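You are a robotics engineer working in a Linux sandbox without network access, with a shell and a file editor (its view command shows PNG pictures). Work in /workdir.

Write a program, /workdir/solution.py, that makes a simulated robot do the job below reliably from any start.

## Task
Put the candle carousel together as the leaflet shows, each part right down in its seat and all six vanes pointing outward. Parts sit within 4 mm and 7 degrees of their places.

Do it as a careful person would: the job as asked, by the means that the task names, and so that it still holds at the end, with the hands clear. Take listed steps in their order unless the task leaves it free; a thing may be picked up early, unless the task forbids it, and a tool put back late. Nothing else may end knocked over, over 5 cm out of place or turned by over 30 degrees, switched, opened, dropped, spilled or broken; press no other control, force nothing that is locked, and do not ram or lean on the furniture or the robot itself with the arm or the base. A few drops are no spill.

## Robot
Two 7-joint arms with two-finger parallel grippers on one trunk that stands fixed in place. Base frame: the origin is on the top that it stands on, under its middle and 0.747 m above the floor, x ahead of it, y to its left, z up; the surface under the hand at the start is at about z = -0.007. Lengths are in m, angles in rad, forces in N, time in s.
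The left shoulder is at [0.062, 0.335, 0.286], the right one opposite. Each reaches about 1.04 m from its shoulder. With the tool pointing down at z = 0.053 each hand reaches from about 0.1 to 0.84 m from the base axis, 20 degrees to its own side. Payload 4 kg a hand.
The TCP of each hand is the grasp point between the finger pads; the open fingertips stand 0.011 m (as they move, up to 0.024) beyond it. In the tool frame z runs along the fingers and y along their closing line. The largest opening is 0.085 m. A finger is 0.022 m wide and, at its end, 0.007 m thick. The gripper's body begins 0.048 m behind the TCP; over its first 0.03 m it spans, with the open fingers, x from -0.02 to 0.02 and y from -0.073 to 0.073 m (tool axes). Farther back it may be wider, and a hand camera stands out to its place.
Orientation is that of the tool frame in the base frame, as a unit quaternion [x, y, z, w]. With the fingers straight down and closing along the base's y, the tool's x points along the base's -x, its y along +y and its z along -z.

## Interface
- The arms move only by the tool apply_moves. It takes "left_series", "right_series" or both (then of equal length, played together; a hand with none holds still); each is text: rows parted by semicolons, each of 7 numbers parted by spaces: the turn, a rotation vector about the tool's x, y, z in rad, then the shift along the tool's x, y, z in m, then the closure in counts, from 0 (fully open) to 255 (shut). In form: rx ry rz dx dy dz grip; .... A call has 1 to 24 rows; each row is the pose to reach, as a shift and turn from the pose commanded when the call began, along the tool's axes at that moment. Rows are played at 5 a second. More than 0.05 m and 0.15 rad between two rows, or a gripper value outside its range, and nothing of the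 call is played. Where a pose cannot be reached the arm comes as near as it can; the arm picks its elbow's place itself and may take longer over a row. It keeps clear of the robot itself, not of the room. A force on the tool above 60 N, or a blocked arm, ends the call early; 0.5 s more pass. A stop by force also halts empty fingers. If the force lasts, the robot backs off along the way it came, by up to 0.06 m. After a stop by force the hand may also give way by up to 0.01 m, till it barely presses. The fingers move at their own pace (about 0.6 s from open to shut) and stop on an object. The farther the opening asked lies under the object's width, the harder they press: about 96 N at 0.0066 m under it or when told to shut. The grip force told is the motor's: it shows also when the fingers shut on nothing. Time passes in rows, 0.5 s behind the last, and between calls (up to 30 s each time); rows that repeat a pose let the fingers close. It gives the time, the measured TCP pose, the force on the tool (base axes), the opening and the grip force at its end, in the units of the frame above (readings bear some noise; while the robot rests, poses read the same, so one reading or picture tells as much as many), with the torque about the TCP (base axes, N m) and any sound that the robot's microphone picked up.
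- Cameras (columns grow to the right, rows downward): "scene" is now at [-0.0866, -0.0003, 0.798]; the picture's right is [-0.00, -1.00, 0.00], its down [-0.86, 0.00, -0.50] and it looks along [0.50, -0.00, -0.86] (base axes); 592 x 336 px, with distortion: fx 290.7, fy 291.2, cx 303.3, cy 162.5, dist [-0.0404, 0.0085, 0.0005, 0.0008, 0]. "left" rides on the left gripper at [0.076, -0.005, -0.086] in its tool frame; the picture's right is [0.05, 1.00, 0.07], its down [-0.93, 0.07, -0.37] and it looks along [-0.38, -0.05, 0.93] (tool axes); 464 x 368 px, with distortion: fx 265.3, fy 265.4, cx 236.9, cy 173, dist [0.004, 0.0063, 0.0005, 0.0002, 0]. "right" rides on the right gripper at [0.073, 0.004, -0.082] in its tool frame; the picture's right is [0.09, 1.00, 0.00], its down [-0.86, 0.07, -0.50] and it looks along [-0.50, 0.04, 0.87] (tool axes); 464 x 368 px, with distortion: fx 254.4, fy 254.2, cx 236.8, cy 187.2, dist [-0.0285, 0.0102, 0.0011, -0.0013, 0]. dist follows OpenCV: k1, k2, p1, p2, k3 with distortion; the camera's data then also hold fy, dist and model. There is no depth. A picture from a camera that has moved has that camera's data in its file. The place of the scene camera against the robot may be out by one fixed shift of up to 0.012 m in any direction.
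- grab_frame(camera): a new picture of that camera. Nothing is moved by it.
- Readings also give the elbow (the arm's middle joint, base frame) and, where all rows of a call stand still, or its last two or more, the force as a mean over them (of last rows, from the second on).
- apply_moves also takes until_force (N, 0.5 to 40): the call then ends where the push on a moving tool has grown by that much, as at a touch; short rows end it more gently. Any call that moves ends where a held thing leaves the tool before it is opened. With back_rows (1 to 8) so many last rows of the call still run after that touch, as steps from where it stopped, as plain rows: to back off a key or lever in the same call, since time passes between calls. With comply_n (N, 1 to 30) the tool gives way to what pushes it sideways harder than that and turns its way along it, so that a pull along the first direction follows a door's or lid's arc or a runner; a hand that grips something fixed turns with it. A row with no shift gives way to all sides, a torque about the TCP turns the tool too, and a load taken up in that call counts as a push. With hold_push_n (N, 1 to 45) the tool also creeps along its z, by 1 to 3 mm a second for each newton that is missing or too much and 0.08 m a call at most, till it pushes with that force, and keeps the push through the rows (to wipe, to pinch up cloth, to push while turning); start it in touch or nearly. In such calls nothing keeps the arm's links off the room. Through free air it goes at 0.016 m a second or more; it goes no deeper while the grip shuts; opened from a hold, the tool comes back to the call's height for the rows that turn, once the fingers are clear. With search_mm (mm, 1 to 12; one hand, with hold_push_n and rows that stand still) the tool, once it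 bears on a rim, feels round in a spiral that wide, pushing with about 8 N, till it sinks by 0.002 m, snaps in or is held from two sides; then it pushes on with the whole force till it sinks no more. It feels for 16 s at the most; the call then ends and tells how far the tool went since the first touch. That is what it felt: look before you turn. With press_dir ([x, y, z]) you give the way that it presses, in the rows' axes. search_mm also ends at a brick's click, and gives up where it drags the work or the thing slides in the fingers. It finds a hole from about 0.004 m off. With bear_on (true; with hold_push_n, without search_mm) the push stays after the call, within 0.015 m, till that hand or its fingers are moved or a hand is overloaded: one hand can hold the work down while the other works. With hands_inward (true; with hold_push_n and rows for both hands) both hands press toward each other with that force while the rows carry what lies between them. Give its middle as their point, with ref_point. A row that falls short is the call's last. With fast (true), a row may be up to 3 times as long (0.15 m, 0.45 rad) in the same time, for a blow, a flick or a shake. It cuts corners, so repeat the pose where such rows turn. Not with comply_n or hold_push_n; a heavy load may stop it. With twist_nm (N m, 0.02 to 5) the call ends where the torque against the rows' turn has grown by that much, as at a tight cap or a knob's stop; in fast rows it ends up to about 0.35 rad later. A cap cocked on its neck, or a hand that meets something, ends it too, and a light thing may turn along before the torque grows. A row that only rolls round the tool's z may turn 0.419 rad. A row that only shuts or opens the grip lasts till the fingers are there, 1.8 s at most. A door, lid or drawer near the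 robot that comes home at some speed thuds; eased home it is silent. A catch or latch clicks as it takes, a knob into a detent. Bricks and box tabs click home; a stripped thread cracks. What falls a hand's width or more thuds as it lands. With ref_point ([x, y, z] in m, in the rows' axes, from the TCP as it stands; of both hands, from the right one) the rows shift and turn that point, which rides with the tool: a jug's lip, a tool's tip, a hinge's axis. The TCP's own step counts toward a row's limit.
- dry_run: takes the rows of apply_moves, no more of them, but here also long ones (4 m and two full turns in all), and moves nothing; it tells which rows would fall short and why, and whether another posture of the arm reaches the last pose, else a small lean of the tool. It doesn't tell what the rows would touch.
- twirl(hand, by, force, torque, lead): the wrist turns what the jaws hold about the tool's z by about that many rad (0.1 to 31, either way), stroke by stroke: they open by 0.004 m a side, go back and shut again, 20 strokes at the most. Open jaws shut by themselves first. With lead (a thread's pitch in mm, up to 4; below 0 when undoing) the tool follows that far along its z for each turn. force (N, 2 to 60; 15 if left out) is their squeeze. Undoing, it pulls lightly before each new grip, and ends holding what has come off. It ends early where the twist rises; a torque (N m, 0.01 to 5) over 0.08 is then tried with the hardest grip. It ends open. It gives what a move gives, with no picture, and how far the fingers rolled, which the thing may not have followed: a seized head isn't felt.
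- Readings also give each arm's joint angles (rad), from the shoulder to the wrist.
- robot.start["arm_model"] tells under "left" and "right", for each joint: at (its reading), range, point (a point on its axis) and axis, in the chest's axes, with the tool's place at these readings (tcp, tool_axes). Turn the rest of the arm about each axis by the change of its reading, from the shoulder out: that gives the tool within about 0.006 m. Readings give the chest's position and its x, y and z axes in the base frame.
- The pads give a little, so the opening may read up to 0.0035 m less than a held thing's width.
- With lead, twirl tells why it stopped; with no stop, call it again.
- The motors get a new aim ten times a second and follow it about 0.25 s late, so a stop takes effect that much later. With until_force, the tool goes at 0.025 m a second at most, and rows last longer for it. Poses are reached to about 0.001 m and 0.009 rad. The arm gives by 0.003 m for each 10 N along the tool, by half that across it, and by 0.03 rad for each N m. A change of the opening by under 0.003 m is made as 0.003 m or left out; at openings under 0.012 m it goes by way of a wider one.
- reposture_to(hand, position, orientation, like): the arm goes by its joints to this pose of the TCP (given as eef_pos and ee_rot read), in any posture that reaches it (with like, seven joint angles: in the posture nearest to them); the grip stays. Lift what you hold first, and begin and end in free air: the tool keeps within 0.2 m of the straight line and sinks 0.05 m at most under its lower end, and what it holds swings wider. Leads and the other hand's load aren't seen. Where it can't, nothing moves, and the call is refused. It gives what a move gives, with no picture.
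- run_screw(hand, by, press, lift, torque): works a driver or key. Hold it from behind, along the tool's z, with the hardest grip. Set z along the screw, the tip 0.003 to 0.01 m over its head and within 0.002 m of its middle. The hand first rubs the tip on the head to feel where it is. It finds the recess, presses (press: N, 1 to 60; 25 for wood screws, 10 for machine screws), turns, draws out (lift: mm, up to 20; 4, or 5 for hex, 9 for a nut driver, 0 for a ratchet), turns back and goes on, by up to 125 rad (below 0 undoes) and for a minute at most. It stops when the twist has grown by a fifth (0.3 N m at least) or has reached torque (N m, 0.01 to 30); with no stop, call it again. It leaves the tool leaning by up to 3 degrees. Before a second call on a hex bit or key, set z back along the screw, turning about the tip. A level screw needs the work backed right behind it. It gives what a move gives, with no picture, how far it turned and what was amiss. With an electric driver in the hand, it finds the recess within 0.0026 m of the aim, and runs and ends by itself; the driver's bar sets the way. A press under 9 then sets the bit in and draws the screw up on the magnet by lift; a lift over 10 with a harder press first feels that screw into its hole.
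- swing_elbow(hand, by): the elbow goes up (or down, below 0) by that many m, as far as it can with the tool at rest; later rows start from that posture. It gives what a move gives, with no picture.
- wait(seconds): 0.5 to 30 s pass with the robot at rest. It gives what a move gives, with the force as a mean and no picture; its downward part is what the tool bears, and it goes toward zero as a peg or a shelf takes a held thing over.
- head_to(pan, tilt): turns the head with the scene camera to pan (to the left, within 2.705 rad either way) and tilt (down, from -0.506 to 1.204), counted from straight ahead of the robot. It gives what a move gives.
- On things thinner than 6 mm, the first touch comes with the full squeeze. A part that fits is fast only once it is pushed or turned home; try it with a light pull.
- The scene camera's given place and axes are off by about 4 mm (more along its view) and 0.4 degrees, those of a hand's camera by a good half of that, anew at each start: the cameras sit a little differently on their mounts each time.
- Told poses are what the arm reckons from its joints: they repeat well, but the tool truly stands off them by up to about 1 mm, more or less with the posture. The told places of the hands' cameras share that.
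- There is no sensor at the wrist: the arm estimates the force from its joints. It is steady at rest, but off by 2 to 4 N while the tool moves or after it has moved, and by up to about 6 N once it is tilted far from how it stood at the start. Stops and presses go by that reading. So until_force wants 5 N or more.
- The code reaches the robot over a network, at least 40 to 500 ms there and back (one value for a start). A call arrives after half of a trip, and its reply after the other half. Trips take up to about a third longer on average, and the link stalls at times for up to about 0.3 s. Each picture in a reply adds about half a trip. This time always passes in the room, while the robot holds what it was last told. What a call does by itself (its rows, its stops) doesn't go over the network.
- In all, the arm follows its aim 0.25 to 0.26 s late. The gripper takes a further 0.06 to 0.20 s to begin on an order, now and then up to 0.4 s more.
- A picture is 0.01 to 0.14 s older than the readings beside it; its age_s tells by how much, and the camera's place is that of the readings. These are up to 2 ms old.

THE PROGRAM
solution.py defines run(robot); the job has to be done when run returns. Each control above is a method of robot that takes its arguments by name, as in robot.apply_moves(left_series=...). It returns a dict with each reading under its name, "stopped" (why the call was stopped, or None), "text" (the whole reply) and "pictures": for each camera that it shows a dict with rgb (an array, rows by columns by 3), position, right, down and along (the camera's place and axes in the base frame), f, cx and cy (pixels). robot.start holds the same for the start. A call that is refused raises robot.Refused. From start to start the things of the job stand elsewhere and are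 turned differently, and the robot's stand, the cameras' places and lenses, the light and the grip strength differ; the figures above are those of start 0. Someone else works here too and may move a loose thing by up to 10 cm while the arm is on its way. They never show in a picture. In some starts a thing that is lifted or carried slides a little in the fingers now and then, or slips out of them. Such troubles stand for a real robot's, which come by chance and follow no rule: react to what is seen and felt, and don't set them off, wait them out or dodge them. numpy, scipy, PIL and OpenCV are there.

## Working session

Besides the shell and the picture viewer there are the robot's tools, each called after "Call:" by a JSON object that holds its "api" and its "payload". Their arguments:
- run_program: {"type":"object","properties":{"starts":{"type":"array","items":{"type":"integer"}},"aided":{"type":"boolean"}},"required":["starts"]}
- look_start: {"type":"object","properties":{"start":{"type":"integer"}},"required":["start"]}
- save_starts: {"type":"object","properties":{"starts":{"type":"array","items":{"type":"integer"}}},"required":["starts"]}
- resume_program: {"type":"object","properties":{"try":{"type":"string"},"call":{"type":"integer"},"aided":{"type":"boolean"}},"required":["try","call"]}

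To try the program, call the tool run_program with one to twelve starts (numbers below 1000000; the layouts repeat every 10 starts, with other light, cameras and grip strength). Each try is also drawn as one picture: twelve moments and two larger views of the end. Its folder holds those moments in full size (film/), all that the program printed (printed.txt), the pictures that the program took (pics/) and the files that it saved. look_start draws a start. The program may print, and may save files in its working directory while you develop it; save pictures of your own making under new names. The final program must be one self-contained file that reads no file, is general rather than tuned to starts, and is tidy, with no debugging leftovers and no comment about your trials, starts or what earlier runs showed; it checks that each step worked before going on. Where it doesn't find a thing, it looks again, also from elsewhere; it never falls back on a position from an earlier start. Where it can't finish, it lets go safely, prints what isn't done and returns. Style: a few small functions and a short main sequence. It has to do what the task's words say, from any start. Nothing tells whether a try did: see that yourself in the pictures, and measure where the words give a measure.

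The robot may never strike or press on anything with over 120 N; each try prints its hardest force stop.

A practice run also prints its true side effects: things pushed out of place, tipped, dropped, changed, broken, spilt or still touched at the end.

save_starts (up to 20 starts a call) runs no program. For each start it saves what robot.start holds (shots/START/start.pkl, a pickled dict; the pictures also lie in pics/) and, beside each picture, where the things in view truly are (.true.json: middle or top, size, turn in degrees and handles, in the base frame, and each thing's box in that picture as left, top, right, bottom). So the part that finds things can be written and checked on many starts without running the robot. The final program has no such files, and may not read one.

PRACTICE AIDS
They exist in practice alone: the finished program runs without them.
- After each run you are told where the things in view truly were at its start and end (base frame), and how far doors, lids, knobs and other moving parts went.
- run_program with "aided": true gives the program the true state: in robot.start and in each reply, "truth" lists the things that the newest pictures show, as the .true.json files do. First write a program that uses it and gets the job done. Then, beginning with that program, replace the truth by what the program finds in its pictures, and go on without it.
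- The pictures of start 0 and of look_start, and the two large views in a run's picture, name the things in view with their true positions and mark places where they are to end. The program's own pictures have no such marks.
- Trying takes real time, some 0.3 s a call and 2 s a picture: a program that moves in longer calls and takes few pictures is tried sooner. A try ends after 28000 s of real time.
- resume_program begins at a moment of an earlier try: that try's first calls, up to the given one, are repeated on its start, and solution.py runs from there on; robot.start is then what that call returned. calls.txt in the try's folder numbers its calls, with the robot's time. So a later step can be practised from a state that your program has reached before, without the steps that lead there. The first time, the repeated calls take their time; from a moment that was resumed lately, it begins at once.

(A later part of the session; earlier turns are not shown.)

```bash
cd /workdir && cat src/30_vision.py src/40_search.py
```

```text
# ---------------------------------------------------------------- measuring by outlines

FAINT = 0.04


class View:
    """A picture of the hand's camera. `mount` corrects the camera's stated pose."""

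    def __init__(self, picture, mount, hand):
        self.rgb, self.mount, self.hand = picture["rgb"], mount, hand
        axes = np.array([picture["right"], picture["down"], picture["along"]]).T
        self.stated = pose(picture["position"], Rotation.from_matrix(axes).as_rotvec())
        self.focal = np.array([picture["f"], picture.get("fy", picture["f"])])
        self.centre = np.array([picture["cx"], picture["cy"]])
        self.dist = picture.get("dist", np.zeros(5))
        mix = np.float32([[0.3, 0.5, 0.2], [0.6, 0, -0.6], [0.35, -0.7, 0.35]])
        fine = cv2.resize(np.float32(self.rgb) @ mix.T, None, fx=2, fy=2, interpolation=cv2.INTER_CUBIC)
        fine = cv2.GaussianBlur(fine, (0, 0), 1.0)
        gx, gy = (cv2.Sobel(fine, -1, *d, scale=0.25) for d in ((1, 0), (0, 1)))
        light = cv2.GaussianBlur(fine[..., 0], (0, 0), 10) + 40
        self.slopes = np.dstack([(a * b).sum(2) / light ** 2 for a, b in ((gx, gx), (gx, gy), (gy, gy))])

    @property
    def T(self):
        return self.stated @ self.mount

    @property
    def eye(self):
        return self.T[:3, 3]

    def project(self, points):
        q = moved(inv(self.T), points)
        x, y = (np.clip(q[..., k] / np.maximum(q[..., 2], 1e-4), -1.6, 1.6) for k in (0, 1))
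        k1, k2, p1, p2 = self.dist[:4]
        r = x * x + y * y
        gain = 1 + k1 * r + k2 * r * r + 2 * (p1 * y + p2 * x)
        return np.stack([x * gain + p2 * r, y * gain + p1 * r], -1) * self.focal + self.centre

    def shows(self, points, others=()):
        """Which points lie in the picture with nothing in front of them."""
        uv = self.project(points)
        seen = ((uv > 3) & (uv < np.array(self.rgb.shape[1::-1]) - 4)).all(1)
        for body in (self.hand, *others):
            bounds = self.project(body.world(body.shape.corners))
            near = seen & ((uv > bounds.min(0)) & (uv < bounds.max(0))).all(1)
            if near.any():
                seen[near] = ~body.hides(points[near], self.eye)
        return seen

    def cover(self, body, grow):
        """The pixels that a body takes up, with a border."""
        mask = np.zeros(self.rgb.shape[:2], np.uint8)
        for corners in map(body.world, body.shape.solids):
            if ((corners - self.eye) @ self.T[:3, 2]).min() > 0:
                cv2.fillConvexPoly(mask, cv2.convexHull(np.int32(self.project(corners).round())), 1)
        return cv2.dilate(mask, None, iterations=grow) > 0

    def outline(self, body, others=()):
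        """A body's visible edge points, their normals in the picture and the pixels per metre."""
        index = body.shape.outline(body.local(self.eye))
        index = index[self.shows(body.world(body.shape.marks[index]), [b for b in others if b is not body])]
        points = body.world(body.shape.marks[index])
        gain = (self.project(points[:, None] + 1e-5 * np.eye(3)) - self.project(points)[:, None]) / 1e-5
        along = np.einsum("nk,nkj->nj", body.shape.along[index] @ body.T[:3, :3].T, gain)
        return points, unit(along[:, ::-1] * [1, -1]), gain

    def contrast(self, uv, normal):
        """Strength of the edges across `normal` (n, 2) at the pixels `uv` (n, m, 2)."""
        xx, xy, yy = cv2.remap(self.slopes, np.float32(uv * 2 + 0.5), None, cv2.INTER_LINEAR).transpose(2, 0, 1)
        a, b = np.float32(normal.T[:, :, None])
        across = np.maximum(a * a * xx + 2 * a * b * xy + b * b * yy, 0)
        return np.maximum(np.sqrt(across) - np.sqrt(np.maximum(xx + yy - across, 0)), 0)

    def nearest_edges(self, uv, normal, reach):
        """Distance in pixels from each point to the best edge along its normal, and its weight."""
        steps = np.arange(-reach - 0.5, reach + 0.6, 0.5)
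        s = self.contrast(uv[:, None] + steps[:, None] * normal[:, None], normal)
        peaks = (s[:, 1:-1] > s[:, :-2]) & (s[:, 1:-1] >= s[:, 2:])
        best = (peaks * s[:, 1:-1] * np.exp(-2 * (steps[1:-1] / reach) ** 2)).argmax(1)
        before, top, after = (s[np.arange(len(s)), best + k] for k in range(3))
        shift = 0.25 * (after - before) / np.maximum(2 * top - before - after, 1e-6)
        return steps[best + 1] + np.clip(shift, -0.5, 0.5), peaks.any(1) * top ** 2 / (top ** 2 + FAINT ** 2)


def fit(body, views, play, others=(), axes=None, reaches=(6, 4, 3, 2, 2), calibrate=False):
    """Moves the body until its outline lies on the edges in the views; gives the share that does.

    `play` tells how far it may be off: three shifts (mm) and three turns (degrees) in the frame
    `axes`. With `calibrate`, its size and the camera's mount are fitted as well.
    """
    axes = pose(body.at) if axes is None else axes
    spread = 1e-8 + np.r_[np.multiply(play[:3], MM), np.radians(play[3:]),
                          calibrate * np.array([0.05] + [3 * MM] * 3 + [0.006] * 3),
                          [0.3 * MM * (len(views) > 1)] * (3 * len(views))]
    state = np.zeros(len(spread))
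    for reach in reaches:
        matrix, pull, support = np.diag(spread ** -2), -state / spread ** 2, [[0]]
        for k, view in enumerate(views):
            points, normal, gain = view.outline(body, others)
            if len(points) < 8:
                continue
            wobble = slice(13 + 3 * k, 16 + 3 * k)
            miss, weight = view.nearest_edges(view.project(points + state[wobble]), normal, reach)
            weight = weight / (1 + (miss / (0.4 * reach)) ** 2) ** 2
            g = np.einsum("nkj,nj->nk", gain, normal)
            J = np.zeros((len(miss), len(spread)))
            J[:, :3], J[:, 3:6] = g @ axes[:3, :3], np.cross(points - axes[:3, 3], g) @ axes[:3, :3]
            J[:, 6], J[:, wobble] = ((points - body.at) * g).sum(1), g
            J[:, 7:10], J[:, 10:13] = -g @ view.T[:3, :3], np.cross(g, points - view.eye) @ view.T[:3, :3]
            matrix, pull = matrix + J.T @ (J * weight[:, None]), pull + J.T @ (weight * miss)
            support.append(weight)
        step = np.linalg.solve(matrix, pull)
        state += step
        body.T = axes @ pose(step[:3], step[3:6]) @ inv(axes) @ body.T
        if calibrate:
            body.size *= 1 + step[6]
            views[0].mount[:] = views[0].mount @ pose(step[7:10], step[10:13])
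    return np.concatenate(support).mean()


NUDGES = placings(box(range(-10, 11), range(-10, 11), [0]) * MM, np.radians(range(-12, 13)))


def nudge(body, view, axes, others=()):
    """Jumps to the best of all poses nearby, shifting in the plane of `axes` and turning about its z."""
    points, normal, _ = (a[::1 + len(a) // 150] for a in view.outline(body, others))
    if len(points):
        jumps = axes @ NUDGES @ inv(axes)
        edge = view.contrast(view.project(moved(jumps, points)).swapaxes(0, 1), normal) ** 2
        body.T = jumps[(edge / (edge + FAINT ** 2)).sum(0).argmax()] @ body.T
# ---------------------------------------------------------------- finding by colour and shape

# log(red / green), log(blue / green) and a fifth of the log brightness, each less that of the grey gripper
COLOURS = {"table": [(-0.29, 0.12, 0.26), (-0.16, 0.22, 0.26), (-0.08, 0.28, 0.26), (-0.14, 0.08, 0.26),
                     (-0.14, 0.04, 0.02), (-0.05, 0.12, 0.02)],
           "green": [(-0.48, -0.35, 0.06)], "white": [(0.01, -0.02, 0.29), (0.01, -0.02, 0.14)], "red": [(0.9, 0.15, 0.09)],
           "pale": [(0.12, -0.21, 0.32), (0.08, -0.32, 0.22)], "wood": [(0.35, -0.28, 0.22), (0.34, -0.4, 0.1)]}


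def tint(view, colour, known=()):
    """For each pixel, how surely it has the colour and how much it counts beside the known things."""
    logs = np.log(np.float32(view.rgb) + 10) @ np.float32([[1, 0, 1 / 15], [-1, -1, 1 / 15], [0, 1, 1 / 15]])
    logs -= np.median(logs[ndimage.binary_erosion(view.cover(view.hand, 0), iterations=8)], 0)
    near = {name: np.min([cv2.subtract(logs, (*c, 0)) ** 2 @ np.ones(3, np.float32) for c in shades], 0) ** -2
            for name, shades in COLOURS.items()}
    sure = near[colour] / sum(near.values())
    weight = 1 - np.float32(view.cover(view.hand, 3))
    if colour == "white":
        weight *= np.clip((logs[..., 2] - 0.13) / 0.06, 0.1, 1)
    for body in known:
        cover = view.cover(body, 1)
        sure[cover] *= sure[cover] * (KINDS[body.name].colour != colour)
        weight[cover] *= 0.25 + 0.75 * sure[cover]
    return view, np.dstack([sure * weight, weight])


def sample(view, layers, points):
    """Mean of the layers over each row of points."""
    uv = np.rint(view.project(points)).astype(np.int32)
    height, width = layers.shape[:2]
    padded = np.pad(layers, ((1, 1), (1, 1), (0, 0)))
    return padded[np.clip(uv[..., 1], -1, height) + 1, np.clip(uv[..., 0], -1, width) + 1].mean(1)


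def share(tints, points, unseen=0):
    """For each row of points, the share of the colour among what the views show there."""
    sure, seen = sum(sample(*t, points) for t in tints).T
    return (sure + 0.3 * unseen) / (seen + 0.3)


def likeness(body, tints):
    """How fully the body's silhouettes have its colour, less how much of it lies around them."""
    sums = np.zeros((2, 2))
    for view, layers in tints:
        inside, near, far = (view.cover(body, grow) for grow in (0, 1, 5))
        sums += [layers[part].sum(0) / (part.sum() + 20) for part in (inside, far & ~near)]
    return sums[0, 0] / (sums[0, 1] + 0.1) - (sums[1, 0] + 0.1) / (sums[1, 1] + 0.1)


def table_spots(views, height):
    """Points 5 mm apart that cover the table top."""
    grid = np.dstack(np.meshgrid(np.arange(-0.1, 1.1, 5 * MM), np.arange(-0.8, 0.6, 5 * MM), height))
    blue = share([tint(v, "table") for v in views], grid.reshape(-1, 1, 3)).reshape(grid.shape[:2]) > 0.6
    labels, _ = ndimage.label(ndimage.binary_opening(blue, iterations=2))
    top = np.uint8(labels == 1 + np.bincount(labels.ravel(), minlength=2)[1:].argmax())
    return grid[cv2.fillConvexPoly(top, cv2.convexHull(cv2.findNonZero(top)), 1) > 0]


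def rest_poses(name, size):
    """The ways a part can rest on the plane z = 0, with its middle over the origin."""
    for k, down in enumerate(KINDS[name].downs):
        T = aligning(unit(np.array(down)), -UP)
        x, y, _ = moved(T, SHAPES[name].cloud(-1, 0)).mean(0)
        racked = 8.6 * MM * (name == "vane" and k == 0)
        yield pose(np.multiply((-x, -y, racked - moved(T, SHAPES[name].corners)[:, 2].min()), size)) @ T


def guesses(body, spots, tints, count):
    """The likeliest poses, apart from each other, of a body that rests as it does now."""
    width = max(2 * MM, 0.02 * np.ptp(body.shape.corners))
    core, rim = body.shape.cloud(-1, 0), body.shape.cloud(width, 3 * width)
    core, rim = body.world(core[:150]), body.world(rim[~body.shape.hides(rim, body.local(UP))][:150])

    def ranked(poses, points):
        score = share(tints, moved(poses, core[:points])) - 0.6 * share(tints, moved(poses, rim[:points]), 1)
        return poses[np.argsort(-score)]

    places = spots[share(tints, (spots + core.mean(0))[:, None]) > 0.25]
    turns = around(36)[:36 // KINDS[body.name].symmetry if body.T[2, 2] > 0.999 else 36]
    poses = placings(places[::1 + len(places) * len(turns) // 30000], turns)
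    poses = ranked(ranked(poses, 12)[:2500], 80)
    nearby = placings(box(*[(-4, -2, 0, 2, 4)] * 2, [0]) * width / 2, np.radians([-6, -3, 0, 3, 6]))
    for _ in range(count):
        if len(poses):
            yield ranked(poses[0] @ nearby, 150)[0] @ body.T
            poses = poses[np.linalg.norm(poses[:, :2, 3] - poses[0, :2, 3], axis=1) > 0.02]


def find(name, size, spots, views, known, count=1):
    """The best matches for a part among all that is not known yet."""
    tints, found = [tint(v, KINDS[name].colour, known) for v in views], []
    for rest in rest_poses(name, size):
        for T in guesses(Body(SHAPES[name], rest, size, name), spots, tints, count + 2 * (name != "base")):
            for turn in around(24)[:12 if name == "base" else 1]:
                body = Body(SHAPES[name], T @ yawed(turn), size, name)
                support = fit(body, views, (4, 4, 1, 0, 0, 5), known, reaches=(10, 7, 5, 4, 3, 2)[0 if np.ptp(body.shape.corners) > 0.17 else 2:])
                body.dbg = (likeness(body, tints), support)
                found.append((likeness(body, tints) * support ** 0.5, body))
    best = []
    for score, body in sorted(found, key=lambda f: -f[0]):
        if not any(overlap(body, other) for other in best + list(known)):
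            body.score = score
            best.append(body)
    return best[:count + 1]


def overlap(one, other):
    return (other.distance(one.world(one.shape.cloud(-1, 0))) < 2 * MM).mean() > 0.15 or (
        one.name == other.name and np.linalg.norm((one.middle - other.middle)[:2]) < 0.012)
```

```bash
cd /workdir && cat src/50_arm.py src/60_plan.py
```

```text
# ---------------------------------------------------------------- the arm

SHOULDER = np.array([0.06, -0.33, 0.286])
UPPER_ARM, FOREARM, WRIST_TO_TCP = 0.421, 0.314, 0.31
FINGERS_DOWN = pose(turn=(np.pi, 0, 0))


def wrist_of(poses):
    return poses[..., :3, 3] - WRIST_TO_TCP * poses[..., :3, 2] - SHOULDER


def joints(poses):
    """For each tool pose, the joint angles that reach it with the elbow up."""
    wrist = wrist_of(poses)
    span, bearing = np.linalg.norm(wrist, axis=1), np.arctan2(wrist[:, 1], wrist[:, 0])
    elbow = np.arccos(np.clip((span ** 2 - UPPER_ARM ** 2 - FOREARM ** 2) / (2 * UPPER_ARM * FOREARM), -1, 1))
    shoulder = np.arccos(wrist[:, 2] / span) - np.arctan2(np.sin(elbow), UPPER_ARM / FOREARM + np.cos(elbow))
    tool = Rotation.from_euler("ZY", np.c_[bearing, shoulder + elbow]).inv().as_matrix() @ poses[:, :3, :3]
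    roll = np.arctan(tool[:, 1, 2] / (tool[:, 0, 2] + 1e-9))
    tool = Rotation.from_rotvec(-roll[:, None] * UP).as_matrix() @ tool
    bend, twist = np.arctan2(tool[:, 0, 2], tool[:, 2, 2]), np.arctan2(tool[:, 1, 0], -tool[:, 1, 1])
    return np.c_[bearing, shoulder, 0 * roll, elbow, -roll, bend, twist]


def strain(poses):
    """For each tool pose, a cost that grows steeply near the limits of the arm."""
    span, (bend, twist) = np.linalg.norm(wrist_of(poses), axis=1), abs(joints(poses)[:, 5:]).T
    excess = [(span - 0.7) / 0.012, (0.3 - span) / 0.02, (bend - 1.85) / 0.12, (twist - 2.8) / 0.2, twist / 8]
    return (np.maximum(excess, 0) ** 2).sum(0)


class Arm:
    """The right arm. `aim` is the pose commanded last, `T` the measured one."""

    def __init__(self, robot):
        self.robot, self.reply, self.closure, self.mount = robot, robot.start, 0, np.eye(4)
        self.aim = self.T
        self.camera = inv(self.T) @ self.look().stated

    @property
    def T(self):
        return pose(self.reply["right_eef_pos"], Rotation.from_quat(self.reply["right_ee_rot"]).as_rotvec())

    @property
    def gap(self):
        return self.reply["right_finger_gap"]

    def look(self):
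        picture = self.robot.grab_frame(camera="right")["pictures"]["right"]
        dev_picture(self, picture)  # dev
        return View(picture, self.mount, Body(hand_shape(round(self.gap / MM)), self.T))

    def follow(self, path, **options):
        """Plays poses as rows; gives the reason if the robot stopped on the way."""
        for first in range(0, len(path), 22):
            rows = [inv(self.aim) @ T for T in path[first:first + 22]]
            series = ";".join(" ".join(f"{v:.5f}" for v in (*turn_of(r), *r[:3, 3])) + f" {self.closure}" for r in rows)
            self.reply = self.robot.apply_moves(right_series=series, **options)
            self.aim = self.aim @ rows[-1]
            dev_move(self, options)  # dev
            if self.reply["stopped"]:
                self.aim = self.T
                return self.reply["stopped"]

    def move(self, goal, step=0.04, **options):
        way = inv(self.aim) @ goal
        count = 1 + int(max(np.linalg.norm(way[:3, 3]) / step, np.linalg.norm(turn_of(way)) / 0.14))
        shares = np.arange(1, count + 1) / count
        return self.follow([self.aim @ pose(way[:3, 3] * k, turn_of(way) * k) for k in shares], **options)

    def swing(self, goal):
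        """Goes through free air by the joints, into the posture with the elbow up."""
        try:
            self.reply = self.robot.reposture_to(
                hand="right", position=goal[:3, 3].tolist(), like=joints(goal[None])[0].clip(-3, 3).tolist(),
                orientation=Rotation.from_matrix(goal[:3, :3]).as_quat().tolist())
        except self.robot.Refused as refusal:
            print("REFUSED", refusal, joints(goal[None]))  # dev
            return self.move(goal)
        self.aim = self.T if self.reply["stopped"] else goal
        dev_move(self, "swing")  # dev
        return self.reply["stopped"]

    def jaws(self, gap):
        self.closure = int(np.clip(255 * (1 - gap / 0.0852), 0, 255))
        self.follow([self.aim])

    def aimed(self, eye, target):
        """The tool pose from which the camera looks at a target, with the picture's top outward."""
        along = unit(np.subtract(target, eye))
        right = unit(np.cross(along, (eye - SHOULDER) * [1, 1, 0]))
        camera = pose(eye)
        camera[:3, :3] = np.c_[right, np.cross(along, right), along]
        return camera @ inv(self.camera)


def park_left_hand(robot):
    start = Rotation.from_quat(robot.start["left_ee_rot"])
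    x, y, z = start.inv().apply(np.subtract((0.35, 0.55, 0.35), robot.start["left_eef_pos"]))
    robot.apply_moves(left_series=";".join(f"0 0 0 {x * k:.4f} {y * k:.4f} {z * k:.4f} 0" for k in np.linspace(0, 1, 20)))
# ---------------------------------------------------------------- choosing a grasp

# Where the pads take each part (mm), its width there, and how far the fingertips reach past that point.
Hold = collections.namedtuple("Hold", "point width reach")
HOLDS = {
    "turntable": [Hold((0, 0, 112), 11.5, 16), Hold((0, 0, 60), 11.5, 14)],
    "fir": [Hold((0, 0, 12), 26.5, 6), Hold((0, 0, 12), 26.5, 3.5)],
    "snowman": [Hold((0, 0, 12), 24.6, 6), Hold((0, 0, 12), 24.6, 3.5)],
    "candle": [Hold((0, 0, 42), 12.8, 16), Hold((0, 0, 42), 12.8, -3)],
    "post": [Hold((0, 0, 90), 17, 18), Hold((0, 0, 72), 16, 0)],
    "beam": [Hold((0, 0, 5.5), 25, 3.5)],
    "hub": [Hold((0, 0, 14), 55.6, 9)],
    "vane": [Hold((13, 0, 5.6), 9.6, 3.6)],
}
Grasp = collections.namedtuple("Grasp", "cost tool hold")


def crowding(gap, poses, bodies, table):
    """For each tool pose, a cost for how near the hand comes to things on its way straight down."""
    def cells(points):
        return np.int32((points[..., :2] - poses[0, :2, 3]) / MM + 400.5)

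    hand, cost = hand_shape(round(gap / MM), camera=True), np.zeros(len(poses))
    tall = [b for b in bodies if b.name in ("robot", "leaflet")]
    for body in tall:
        room = np.array([body.distance(points).min() for points in moved(poses, hand.skin(0.04))])
        cost += 8 * np.maximum(1 - room / 0.05, 0) ** 2 + 50 * (room < 0)
    tops = [np.full((800, 800), table + 2.2 * MM, np.float32)]
    solids = [b.world(s) for b in bodies for s in b.shape.solids if b not in tall]
    for corners in sorted(solids, key=lambda c: c[:, 2].max()):
        cv2.fillConvexPoly(tops[0], cv2.convexHull(cells(corners)), corners[:, 2].max())
    for grow in (2, 2, 4, 6, 10):
        tops.append(cv2.dilate(tops[-1], cv2.getStructuringElement(cv2.MORPH_ELLIPSE, (2 * grow + 1,) * 2)))
    tops = np.dstack(tops)
    for k, T in enumerate(poses):
        points = moved(T, hand.skin(6 * MM))
        (x, y), z = cells(points).clip(0, 799).T, points[:, 2]
        headroom = np.minimum(0.2 * (z - z.min()) - 1.5 * MM, 8 * MM)
        cost[k] += ((z - headroom)[:, None] < tops[y, x]).any(0) @ [50, 3, 1.5, 0.8, 0.3, 0.1]
    return cost


def holds_on(part):
    """Ways to hold a part, as tool poses in its frame; upright ones and earlier holds cost less."""
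    quarter = np.pi / 2 * (part.name == "hub")
    flips = (0, np.pi) if part.name == "vane" else (0,)
    for (rank, hold), flip, pitch in itertools.product(enumerate(HOLDS[part.name]), flips, np.radians(range(-60, 61, 10))):
        reach = hold.reach * MM - fingertip(hold.width * MM * part.size)
        tool = (yawed(np.pi + quarter + flip, np.multiply(hold.point, MM * part.size)) @ FINGERS_DOWN
                @ pose(turn=(0, pitch, 0)) @ pose(UP * reach))
        hand = Body(hand_shape(round(hold.width + 3), camera=True), tool)
        if min(hand.distance(part.shape.marks[::5] * part.size)) > 0 and min(hand.world(hand.shape.corners)[:, 2]) > MM:
            yield Grasp(1.5 * rank + flip + 2 * abs(pitch), tool, hold)


def choose_grasp(part, seats, bodies, table, failed):
    """The grasp that is roomiest where the part lies and at one of the seats, and that seat."""
    grasps = list(holds_on(part))
    spins = placings([(0, 0, 0)], around(KINDS[part.name].symmetry))
    tools = np.array([spins @ g.tool for g in grasps])

    def costs(places, spare):
        poses = np.array([T @ tools for T in places]).swapaxes(0, 1).reshape(-1, 4, 4)
        gap = (grasps[0].hold.width + spare) * MM
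        cost = crowding(gap, poses, [b for b in bodies if b is not part], table) + strain(poses)
        for T in failed:
            cost += 5 * np.exp(-(((poses - T) * [1, 1, 1, 20]) ** 2).sum((1, 2)))
        return (cost + 0.2 * strain(raised(poses, 0.06))).reshape(len(grasps), -1)

    taking, putting = costs([part.T], 16), costs(seats, 8)
    total = [g.cost for g in grasps] + taking.min(1) + putting.min(1)
    best = total.argmin()
    spin, (seat, turn) = taking[best].argmin(), divmod(putting[best].argmin(), len(spins))
    print("  plan", part.name, np.round([grasps[best].cost, taking[best].min(), putting[best].min()], 2))  # dev
    return Grasp(total[best], tools[best, spin], grasps[best].hold), seat, spins[turn] @ inv(spins[spin])
```

```bash
cd /workdir && cat src/70_job.py dev/tail.py; cat dev/brief.py dev/L.sh dev/show.py dev/d.py; ls; ls runs 2>/dev/null | head -50
```

```text
# ---------------------------------------------------------------- the job

SURVEY = [(0.45, -0.42), (0.68, -0.4), (0.68, -0.17), (0.48, -0.18), (0.42, 0.06), (0.24, 0.14), (0.22, -0.1)]
STANDING, FREE = (3, 3, 0.7, 0, 0, 4), (3, 3, 1, 2, 2, 4)

# What carries each part, its seats on that carrier (mm), and how far it slides down into them.
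Seating = collections.namedtuple("Seating", "carrier seats stroke")
ON_PEGS = Seating("turntable", [pose((x, y, 7.6)) for x, y in PEGS], 9.6)
SEATINGS = {
    "turntable": Seating("base", [pose((0, 0, 20.2))], 20.8),
    "fir": ON_PEGS, "snowman": ON_PEGS,
    "candle": Seating("base", [pose((x, y, 19.2)) for x, y in CUPS], 12.2),
    "post": Seating("base", [pose((x, y, 17.5)) for x, y in SOCKETS], 13.5),
    "beam": Seating("base", [pose((0, 0, 130))], 42.5),
    "hub": Seating("turntable", [yawed(a, (0, 0, 132.6)) for a in around(24)[:4]], 19.7),
    "vane": Seating("hub", [yawed(a) @ pose((19.18, 0, 24.8)) for a in around(6)], 15.5),
}
# Offsets (mm) at which a part that has landed on a rim is tried again; the first is along the camera's view.
PROBES = [(0, 0), (1.2, 0), (-1.2, 0), (0.4, 1), (0.4, -1), (2.4, 0), (-2.4, 0), (-0.8, 1.2), (-0.8, -1.2), (1.6, 1.4), (1.6, -1.4)]


def check(ok, complaint):
    if not ok:
        raise Trouble(complaint)


class Job:
    def __init__(self, robot):
        self.arm, self.things, self.seated = Arm(robot), fixtures(), {}
        self.failed = []
        self.size, self.table, self.load = None, -0.007, None

    def named(self, name):
        return [b for b in self.things if b.name == name]

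    def above_all(self, T):
        """The pose raised until the hand and its load pass over every part."""
        top = max([self.table + 0.16] + [b.world(b.shape.corners)[:, 2].max() for b in self.seated])
        points = hand_shape(0, camera=True).corners
        if self.load:
            points = np.vstack([points, moved(self.in_hand, self.load.shape.corners * self.size)])
        T = raised(T, max(0, top + 0.035 - moved(T, points)[:, 2].min()))
        while np.linalg.norm(wrist_of(T)) > 0.71:
            T = pose(-0.005 * unit((T[:3, 3] - SHOULDER) * [1, 1, 0])) @ T
        return T

    def travel(self, goal):
        arm = self.arm
        for go, T, near in ((arm.move, self.above_all(arm.aim), 0.01), (arm.swing, self.above_all(goal), 0.01), (arm.move, goal, 1e-4)):
            if abs((T - arm.aim) * [0.1, 0.1, 0.1, 1]).max() > near:
                check(not go(T), "the hand met something on its way")

    def survey(self):
        arm, views = self.arm, []
        arm.move(raised(self.above_all(arm.aim), 0.06))
        if not self.load:
            arm.jaws(0.085)
        for x, y in SURVEY:
            self.travel(arm.aimed((x, y, 0.48), (x, y, 0)))
            views.append(arm.look())
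        return views

    def calibrate(self, base):
        """Measures the parts' size, the table's height and the camera's mount on close views of the base."""
        views = []
        for twist, pitch, height in ((-1.4, 0.5, 0.11), (-0.1, 0.1, 0.2), (1.1, -0.15, 0.15), (2.3, 0.5, 0.11)):
            self.travel(yawed(twist, base.at + UP * height) @ FINGERS_DOWN @ pose(turn=(0, pitch, 0)))
            views.append(self.arm.look())
        trials = []
        for turn in around(6)[:3]:
            trial = Body(base.shape, base.T @ yawed(turn), name="base")
            for _ in range(4):
                support = fit(trial, views, (9, 9, 9, 0, 0, 5), reaches=(10, 8, 6, 4, 3, 2, 2), calibrate=True)
            trials.append((support, trial, self.arm.mount.copy()))
            self.arm.mount[:] = np.eye(4)
        support, base, mount = max(trials, key=lambda t: t[0])
        print("calibrated", np.round([t[0] for t in trials], 2), round(base.size, 3), base.at / MM)  # dev
        check(support > 0.35, "the base is not where it was seen")
        self.size, self.table, self.arm.mount[:] = base.size, base.at[2], mount
        self.things.append(base)

    def shift_base(self, T):
        """Moves the model of the base, with all that is seated on it."""
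        base = self.named("base")[0]
        shift = min((T @ yawed(a) @ inv(base.T) for a in around(2)), key=lambda s: abs(yaw_of(s)))
        for body in (base, *self.seated):
            body.T = shift @ body.T

    def take_stock(self):
        views = self.survey()
        spots = table_spots(views, self.table)
        if not self.size or self.measure_base(views) < 0.25:
            bases = find("base", self.size or 1.0, spots, views, fixtures())
            check(bases, "the base is not found")
            if self.size:
                self.shift_base(bases[0].T)
            else:
                self.calibrate(bases[0])
                spots[:, 2] = self.table
        self.things = [b for b in self.things if b in self.seated or b is self.load or b.name in ("robot", "base")]
        for name, kind in KINDS.items():
            missing = kind.count - len(self.named(name))
            if missing > 0:
                found = find(name, 1.0 if name == "leaflet" else self.size, spots, views, self.things, missing)
                print("found", name, *[f"{(b.at / MM).round()}{np.round(b.dbg, 2)}" for b in found])  # dev
                self.things += found[:missing]

    def seat_pose(self, name, index):
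        seating = SEATINGS[name]
        seat = seating.seats[index]
        return self.named(seating.carrier)[0].T @ pose(seat[:3, 3] * MM * self.size, turn_of(seat))

    def look_down_at(self, goal):
        """A view from travelling height, with the fingers pointing at the goal."""
        lift = self.above_all(goal)[2, 3] - goal[2, 3]
        self.travel(self.above_all(goal @ pose(UP * lift / min(goal[2, 2], -0.7))))
        return self.arm.look()

    def measure_part(self, part, views):
        before = part.T
        support = fit(part, views, FREE if part.name == "vane" else STANDING, self.things)
        like = likeness(part, [tint(views[-1], KINDS[part.name].colour, [b for b in self.things if b is not part])])
        dev_fit("approach", part, before, views[-1], support, like)  # dev
        check(like > 0.15 and support > 0.13, f"the {part.name} is not where it was seen")
        if KINDS[part.name].symmetry == 36:
            part.T = part.T @ yawed(yaw_of(inv(part.T) @ before))

    def measure_base(self, views):
        base, fits = self.named("base")[0], []
        others = [b for b in self.things if b is not base]
        for jump in (False, True):
            trial = Body(base.shape, base.T, self.size, "base")
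            if jump:
                nudge(trial, min(views, key=lambda v: np.linalg.norm(v.eye - base.at)), pose(base.at), others)
            fits.append((fit(trial, views, STANDING, others, reaches=(4, 3, 3, 2, 2, 2)), trial))
        support, trial = max(fits, key=lambda f: f[0])
        dev_fit("carrier", trial, base.T, views[-1], support, fits[0][0])  # dev
        if support > 0.25:
            self.shift_base(trial.T)
        return support

    def measure_spin(self, carrier, view):
        """Finds how the turntable or the hub is turned."""
        shape, count = (SHAPES["pegs"], 60) if carrier.name == "turntable" else (carrier.shape, 20)
        others = [b for b in self.things if b is not carrier]
        trials = [Body(shape, carrier.T @ yawed(np.radians(3 * (k - count / 2))), self.size) for k in range(count)]
        carrier.T = max(trials, key=lambda b: fit(b, [view], (0, 0, 0, 0, 0, 2), others + [Body(carrier.shape, b.T, b.size)],
                                                  reaches=(2, 2))).T

    def measure_carrier(self, name, view):
        if name == "base":
            support = self.measure_base([view])
        else:
            carrier = self.named(name)[0]
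            before = carrier.T
            support = fit(carrier, [view], (2, 2, 0.5, 1, 1, 3), self.things)
            dev_fit("carrier", carrier, before, view, support, 0)  # dev
        check(support > 0.25, f"the {name} is not where it was seen")

    def pick(self, name):
        arm, seating = self.arm, SEATINGS[name]
        loose = [b for b in self.named(name) if b not in self.seated]
        check(loose, f"no loose {name} is found")
        part = loose[0]
        if name == "hub":
            self.measure_spin(part, self.look_down_at(pose(part.at) @ FINGERS_DOWN))
        taken = [index for b, index in self.seated.items() if SEATINGS[b.name] is seating]
        free = [index for index in range(len(seating.seats)) if index not in taken]
        grasp, seat, self.spin = choose_grasp(part, [self.seat_pose(name, i) for i in free], self.things, self.table, self.failed)
        check(grasp.cost < 40, f"there is no room to take the {name}")
        self.seat, width = free[seat], grasp.hold.width * MM * self.size
        goal = part.T @ grasp.tool
        back = unit(UP - goal[:3, 1] * goal[2, 1])
        rise = part.world(part.shape.corners)[:, 2].max() + 0.045 - goal[2, 3]
        views = [self.look_down_at(goal)]
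        self.measure_part(part, views)
        arm.closure = int(255 * (1 - (width + 0.016) / 0.0852))
        self.travel(pose(back * rise) @ part.T @ grasp.tool)
        self.measure_part(part, views + [arm.look()])
        goal = part.T @ grasp.tool
        self.failed.append(goal)
        check(not arm.move(goal, until_force=6), f"the fingers met something beside the {name}")
        check(np.linalg.norm((arm.T - goal)[:3, 3]) < 2.5 * MM, f"the hand does not reach the {name}")
        arm.jaws(0)
        print("  gap", arm.gap, round(width, 4))  # dev
        if abs(arm.gap - width) > 3 * MM:
            arm.jaws(max(arm.gap, width) + 0.012)
            raise Trouble(f"the fingers did not get the {name}")
        self.failed.pop()
        self.load, self.origin, self.held_gap = part, part.T, arm.gap
        view = arm.look()
        part.T = before = pose((arm.T - goal)[:3, 3] @ np.outer(goal[:3, 1], goal[:3, 1])) @ part.T
        support = fit(part, [view], (0.7, 0.3, 0.4, 0.3, 0.3, 0.7), axes=arm.T @ pose(UP * 0.01), reaches=(4, 3, 2, 2))
        dev_fit("in hand", part, before, view, support, 0, arm.T)  # dev
        self.in_hand = inv(arm.T) @ part.T
        arm.move(raised(arm.aim, 0.025), step=0.008)
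        self.measure_load(arm.look())  # dev

    def measure_load(self, view):
        if self.arm.gap < self.held_gap - 4 * MM:
            self.load = None
            raise Trouble("the part slipped out of the fingers")
        self.load.T = view.hand.T @ self.in_hand
        dev_fit("in hand", self.load, self.load.T, view, fit(self.load, [view], (0,) * 6, reaches=(2,)), 0)  # dev

    def sink(self, goal, height):
        """Lowers the load to the goal, feeling around wherever it lands on a rim; tells if it got there."""
        arm, turn = self.arm, 0
        while turn < len(PROBES):
            aim = pose(moved(yawed(yaw_of(goal)), np.r_[PROBES[turn], 0] * MM)) @ goal
            if turn:
                arm.follow([raised(arm.aim, 3 * MM), raised(aim, height + 3 * MM)])
            arm.move(raised(aim, -7 * MM), until_force=7)
            short = arm.T[2, 3] - goal[2, 3]
            print("  PUSH", self.load.name, turn, ((arm.T - goal)[:3, 3] / MM).round(1))  # dev
            if short < 3 * MM:
                return short > -4.5 * MM
            if short < height - 2 * MM:
                arm.look()  # dev
                goal, height, turn = aim, short, 0
            turn += 1
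        return False

    def let_go(self):
        arm = self.arm
        self.load.T, self.load = arm.T @ self.in_hand, None
        arm.jaws(arm.gap + 0.008)
        arm.move(raised(arm.aim, 0.02), step=0.01)
        arm.move(self.above_all(arm.aim))
        arm.jaws(0.085)

    def put_back(self):
        goal = self.origin @ inv(self.in_hand)
        self.travel(raised(goal, 0.035))
        self.sink(goal, 0.035)
        self.let_go()

    def place(self):
        arm, part = self.arm, self.load
        seating = SEATINGS[part.name]
        stroke = seating.stroke * MM * self.size

        def goal():
            return self.seat_pose(part.name, self.seat) @ self.spin @ inv(self.in_hand)

        view = self.look_down_at(goal())
        self.measure_load(view)
        self.measure_carrier("base", view)
        self.travel(raised(goal(), stroke + 0.03))
        for attempt in range(2):
            for _ in range(2):
                view = arm.look()
                self.measure_load(view)
                self.measure_carrier(seating.carrier, view)
                arm.move(raised(goal(), stroke + 0.006), until_force=7)
            if self.sink(goal(), stroke + 0.02):
                break
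            arm.move(raised(arm.aim, stroke + 0.02), step=0.008)
        else:
            self.failed.append(goal())
            self.put_back()
            raise Trouble("it does not go down into its seat")
        arm.look()  # dev
        self.seated[part] = self.seat
        self.let_go()
        part.T = self.seat_pose(part.name, self.seat) @ self.spin
        view = arm.look()
        if part.name in ("turntable", "hub"):
            self.measure_spin(part, view)
            self.measure_carrier(part.name, view)
        trial = Body(part.shape, part.T, part.size, part.name)  # dev
        support = fit(trial, [view], FREE, [b for b in self.things if b is not part])  # dev
        dev_fit("seated", trial, part.T, view, support, likeness(trial, [tint(view, KINDS[part.name].colour, [b for b in self.things if b is not part])]))  # dev

    def mount(self, name):
        for attempt in range(5):
            print("==", name, self.arm.reply["clock"])  # dev
            try:
                if attempt or not self.size:
                    self.take_stock()
                if not self.load:
                    self.pick(name)
                return self.place()
            except Trouble as trouble:
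                print(f"{name}: {trouble}")
        raise Trouble(f"the {name} could not be seated")


def run(robot):
    park_left_hand(robot)
    job = Job(robot)
    for name in SEATINGS:
        for _ in range(KINDS[name].count):
            job.mount(name)
    job.arm.move(raised(job.arm.aim, 0.08))
    job.arm.look()


# dev helpers
import pickle, traceback
DEV = dict(n=0)
np.set_printoptions(precision=2, suppress=True, linewidth=200)
def dev_picture(arm, picture):
    DEV["n"] += 1
    pickle.dump(dict(picture={k: v for k, v in picture.items()}, T=arm.T, gap=arm.gap, truth=DEV.get("truth"), mount=arm.mount.copy()), open("p%03d.pkl" % DEV["n"], "wb"))
def dev_move(arm, options):
    r = arm.reply; e = (arm.T[:3, 3] - arm.aim[:3, 3]) / MM
    print("      mv t=%.0f" % r["clock"], np.round(arm.T[:3, 3] / MM), "e", e.round(1), np.degrees(turn_of(arm.T @ inv(arm.aim))).round(1), "F", r["right_contact_force"], "gap %.1f" % (arm.gap / MM), np.round(r["right_joint angles"], 1), options or "", r["stopped"] or "", r.get("sound", "") or "")
    if r["stopped"] and "until_force" not in options or "search_mm" in options: print("      mv TEXT", [l for l in r["text"].split("\n") if not l.startswith(("left_", "right_", "chest", "head", "clock"))])
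def dev_fit(what, body, before, view, support, like, axes=None):
    R = np.eye(3) if axes is None else axes[:3, :3]
    print("  p%d" % DEV["n"], what, body.name, "q %.2f %.2f" % (support, like), ((body.at - before[:3, 3]) @ R / MM).round(1), (np.degrees(turn_of(body.T @ inv(before))) @ R).round(1))
    pickle.dump((DEV["n"], what, body.name, body.T, body.size, before), open("fits.pkl", "ab"))
_run = run
def run(robot):
    class R:
        def __getattr__(self, k): return getattr(robot, k)
        def grab_frame(self, **k):
            r = robot.grab_frame(**k); DEV["truth"] = r.get("truth"); return r
    try: _run(R())
    except Trouble as t: print("GAVE UP", t)
    except Exception: print(traceback.format_exc())
    print('\n' * 700 + ' ' * 3000)
import sys,glob,re
for d in sorted(glob.glob(f'runs/{sys.argv[1]}*/')):
    print('\n#',d,end=' ')
    for l in open(d+'printed.txt'):
        l=l.rstrip()
        if not l.strip() or ' mv ' in l or l.startswith(('found','  gap','  SEARCH')) or re.match(r'  p\d',l): continue
        if l.startswith('=='): w=l.split(); print(f' |{w[1][:4]}@{float(w[2]):.0f}',end='')
        elif l.startswith('  PUSH'): w=l.split('[')[1].strip(']').split(); print(' '+w[2],end='')
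        elif l.startswith('  plan'):
            c=sum(map(float,l.split('[')[1].strip(']').split()))
            if c>3: print(f' cost{c:.0f}',end='')
        else: print(' <'+l.strip()[:100]+'>',end='')
    print()
awk -v a="$2" -v b="$3" '/^== /{t=$3+0; on=(t>=a-1 && t<b-1)} on' runs/$1/printed.txt | grep -v '^\s*$' | sed -E 's/\[[-0-9. ]{26,}\]//; s/stopped in row [0-9]+ \(right hand\)://; s/, .press_dir.*\]//; s/ +/ /g' | cut -c1-${4:-150}
# usage: show.py RUN cols k cropw,croph|0 n n n
exec(open('dev/d.py').read())
run,cols,k,crop=sys.argv[1:5]; F=runfits(run); ims=[]
for n in map(int,sys.argv[5:]):
    v=runview(run,n); bs={}
    for f in F:
        if f[0]==n: bs[f[2]]=Body(SHAPES[f[2]],f[3],f[4],f[2])
    bs=list(bs.values())
    c=None if crop=='0' else tuple(map(int,crop.split(',')))
    if c and len(c)==4:
        im=overlay(v,bs,float(k)); K=float(k); im=im[int(c[1]*K):int(c[3]*K),int(c[0]*K):int(c[2]*K)]
    else: im=overlay(v,bs,float(k),c if bs else None)
    im=np.ascontiguousarray(im); cv2.putText(im,str(n),(3,16),0,.6,(255,255,0),2); ims.append(im)
grid(ims,int(cols),'v/s.png')
import glob,pickle,time,sys,os
exec(open('dev/shapefit.py').read())
for f in sorted(glob.glob('src/*.py')): exec(compile(open(f).read(),f,'exec'))
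NAMES={'carousel base':'base','turntable':'turntable','toy fir':'fir','toy snowman':'snowman','turned post':'post','cross beam':'beam','small candle':'candle','vane hub':'hub','vane':'vane'}
def loadview(f,mount,gap,M):
    pic=list(pickle.load(open(f,'rb'))['pictures'].values())[0]
    v=View(pic,mount,None); v.hand=Body(hand_shape(round(gap/MM)),v.stated@inv(M)); v.name=f; return v
def data(st):
    D=f'runs/006_start{st}/'; M=mountof2(st); mount=np.eye(4); o=pickle.load(open(D+'start.pkl','rb'))
    get=lambda n:[loadview(f,mount,0.085,M) for f in sorted(glob.glob(D+n+'*.pkl'))]
    bodies=[Body(SHAPES[NAMES[t['name']]],yawed(np.radians(t['yaw']),[*t['centre'][:2],t['foot_top_z'][0]]),1.0,NAMES[t['name']]) for t in o['truth'] if t['name'] in NAMES and t['name']!='vane']
    return get,mount,bodies,o['truth']
def runview(run,n,mount=None):
    o=pickle.load(open(glob.glob(f'runs/{run}*/')[0]+'p%03d.pkl'%n,'rb'))
    v=View(o['picture'],o['mount'] if mount is None else mount,Body(hand_shape(round(o['gap']/MM)),o['T'])); v.tool=o['T']; v.gap=o['gap']; v.name=str(n); return v
def runfits(run):
    f=open(glob.glob(f'runs/{run}*/')[0]+'fits.pkl','rb'); out=[]
    while 1:
        try: out.append(pickle.load(f))
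        except EOFError: return out
def surveys(pattern):
    """(run, picture numbers, mount, size, table, truth) of each saved survey"""
    out=[]
    for d in sorted(glob.glob(f'runs/{pattern}*/')):
        if os.path.exists(d+'surveys.pkl'): out+=pickle.load(open(d+'surveys.pkl','rb')); continue
        P=[pickle.load(open(f,'rb')) for f in sorted(glob.glob(d+'p[0-9]*.pkl'))]; res=[]
        hi=[abs(p['picture']['position'][2]-.48)<.003 for p in P]; k=0
        while k<len(P):
            if all(hi[k:k+7]) and k+7<=len(P):
                truth={(t['name'],*t['centre']):t for p in P[k:k+7] for t in p.get('truth') or []}
                res.append((d[5:-1],list(range(k+1,k+8)),P[-1]['mount'],list(truth.values()))); k+=7
            else: k+=1
        pickle.dump(res,open(d+'surveys.pkl','wb')); out+=res
    return out
def truebodies(truth):
    s=[t['size'][2] for t in truth if t['name']=='turntable'][0]/.1523
    return s,[Body(SHAPES[NAMES[t['name']]],yawed(np.radians(t['yaw']),[*t['centre'][:2],t['foot_top_z'][0]]),s,NAMES[t['name']]) for t in truth if t['name'] in NAMES and t['name']!='vane']
build.py
dev
pics
runs
shots
solution.py
src
start0
v
002_start5
003_start1
004_start1
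005_start1
006_start20
006_start21
006_start22
006_start23
006_start24
006_start25
006_start26
006_start27
006_start28
006_start29
007_start31
007_start32
008_start31
008_start32
009_start33
009_start34
009_start35
009_start36
009_start37
009_start38
```

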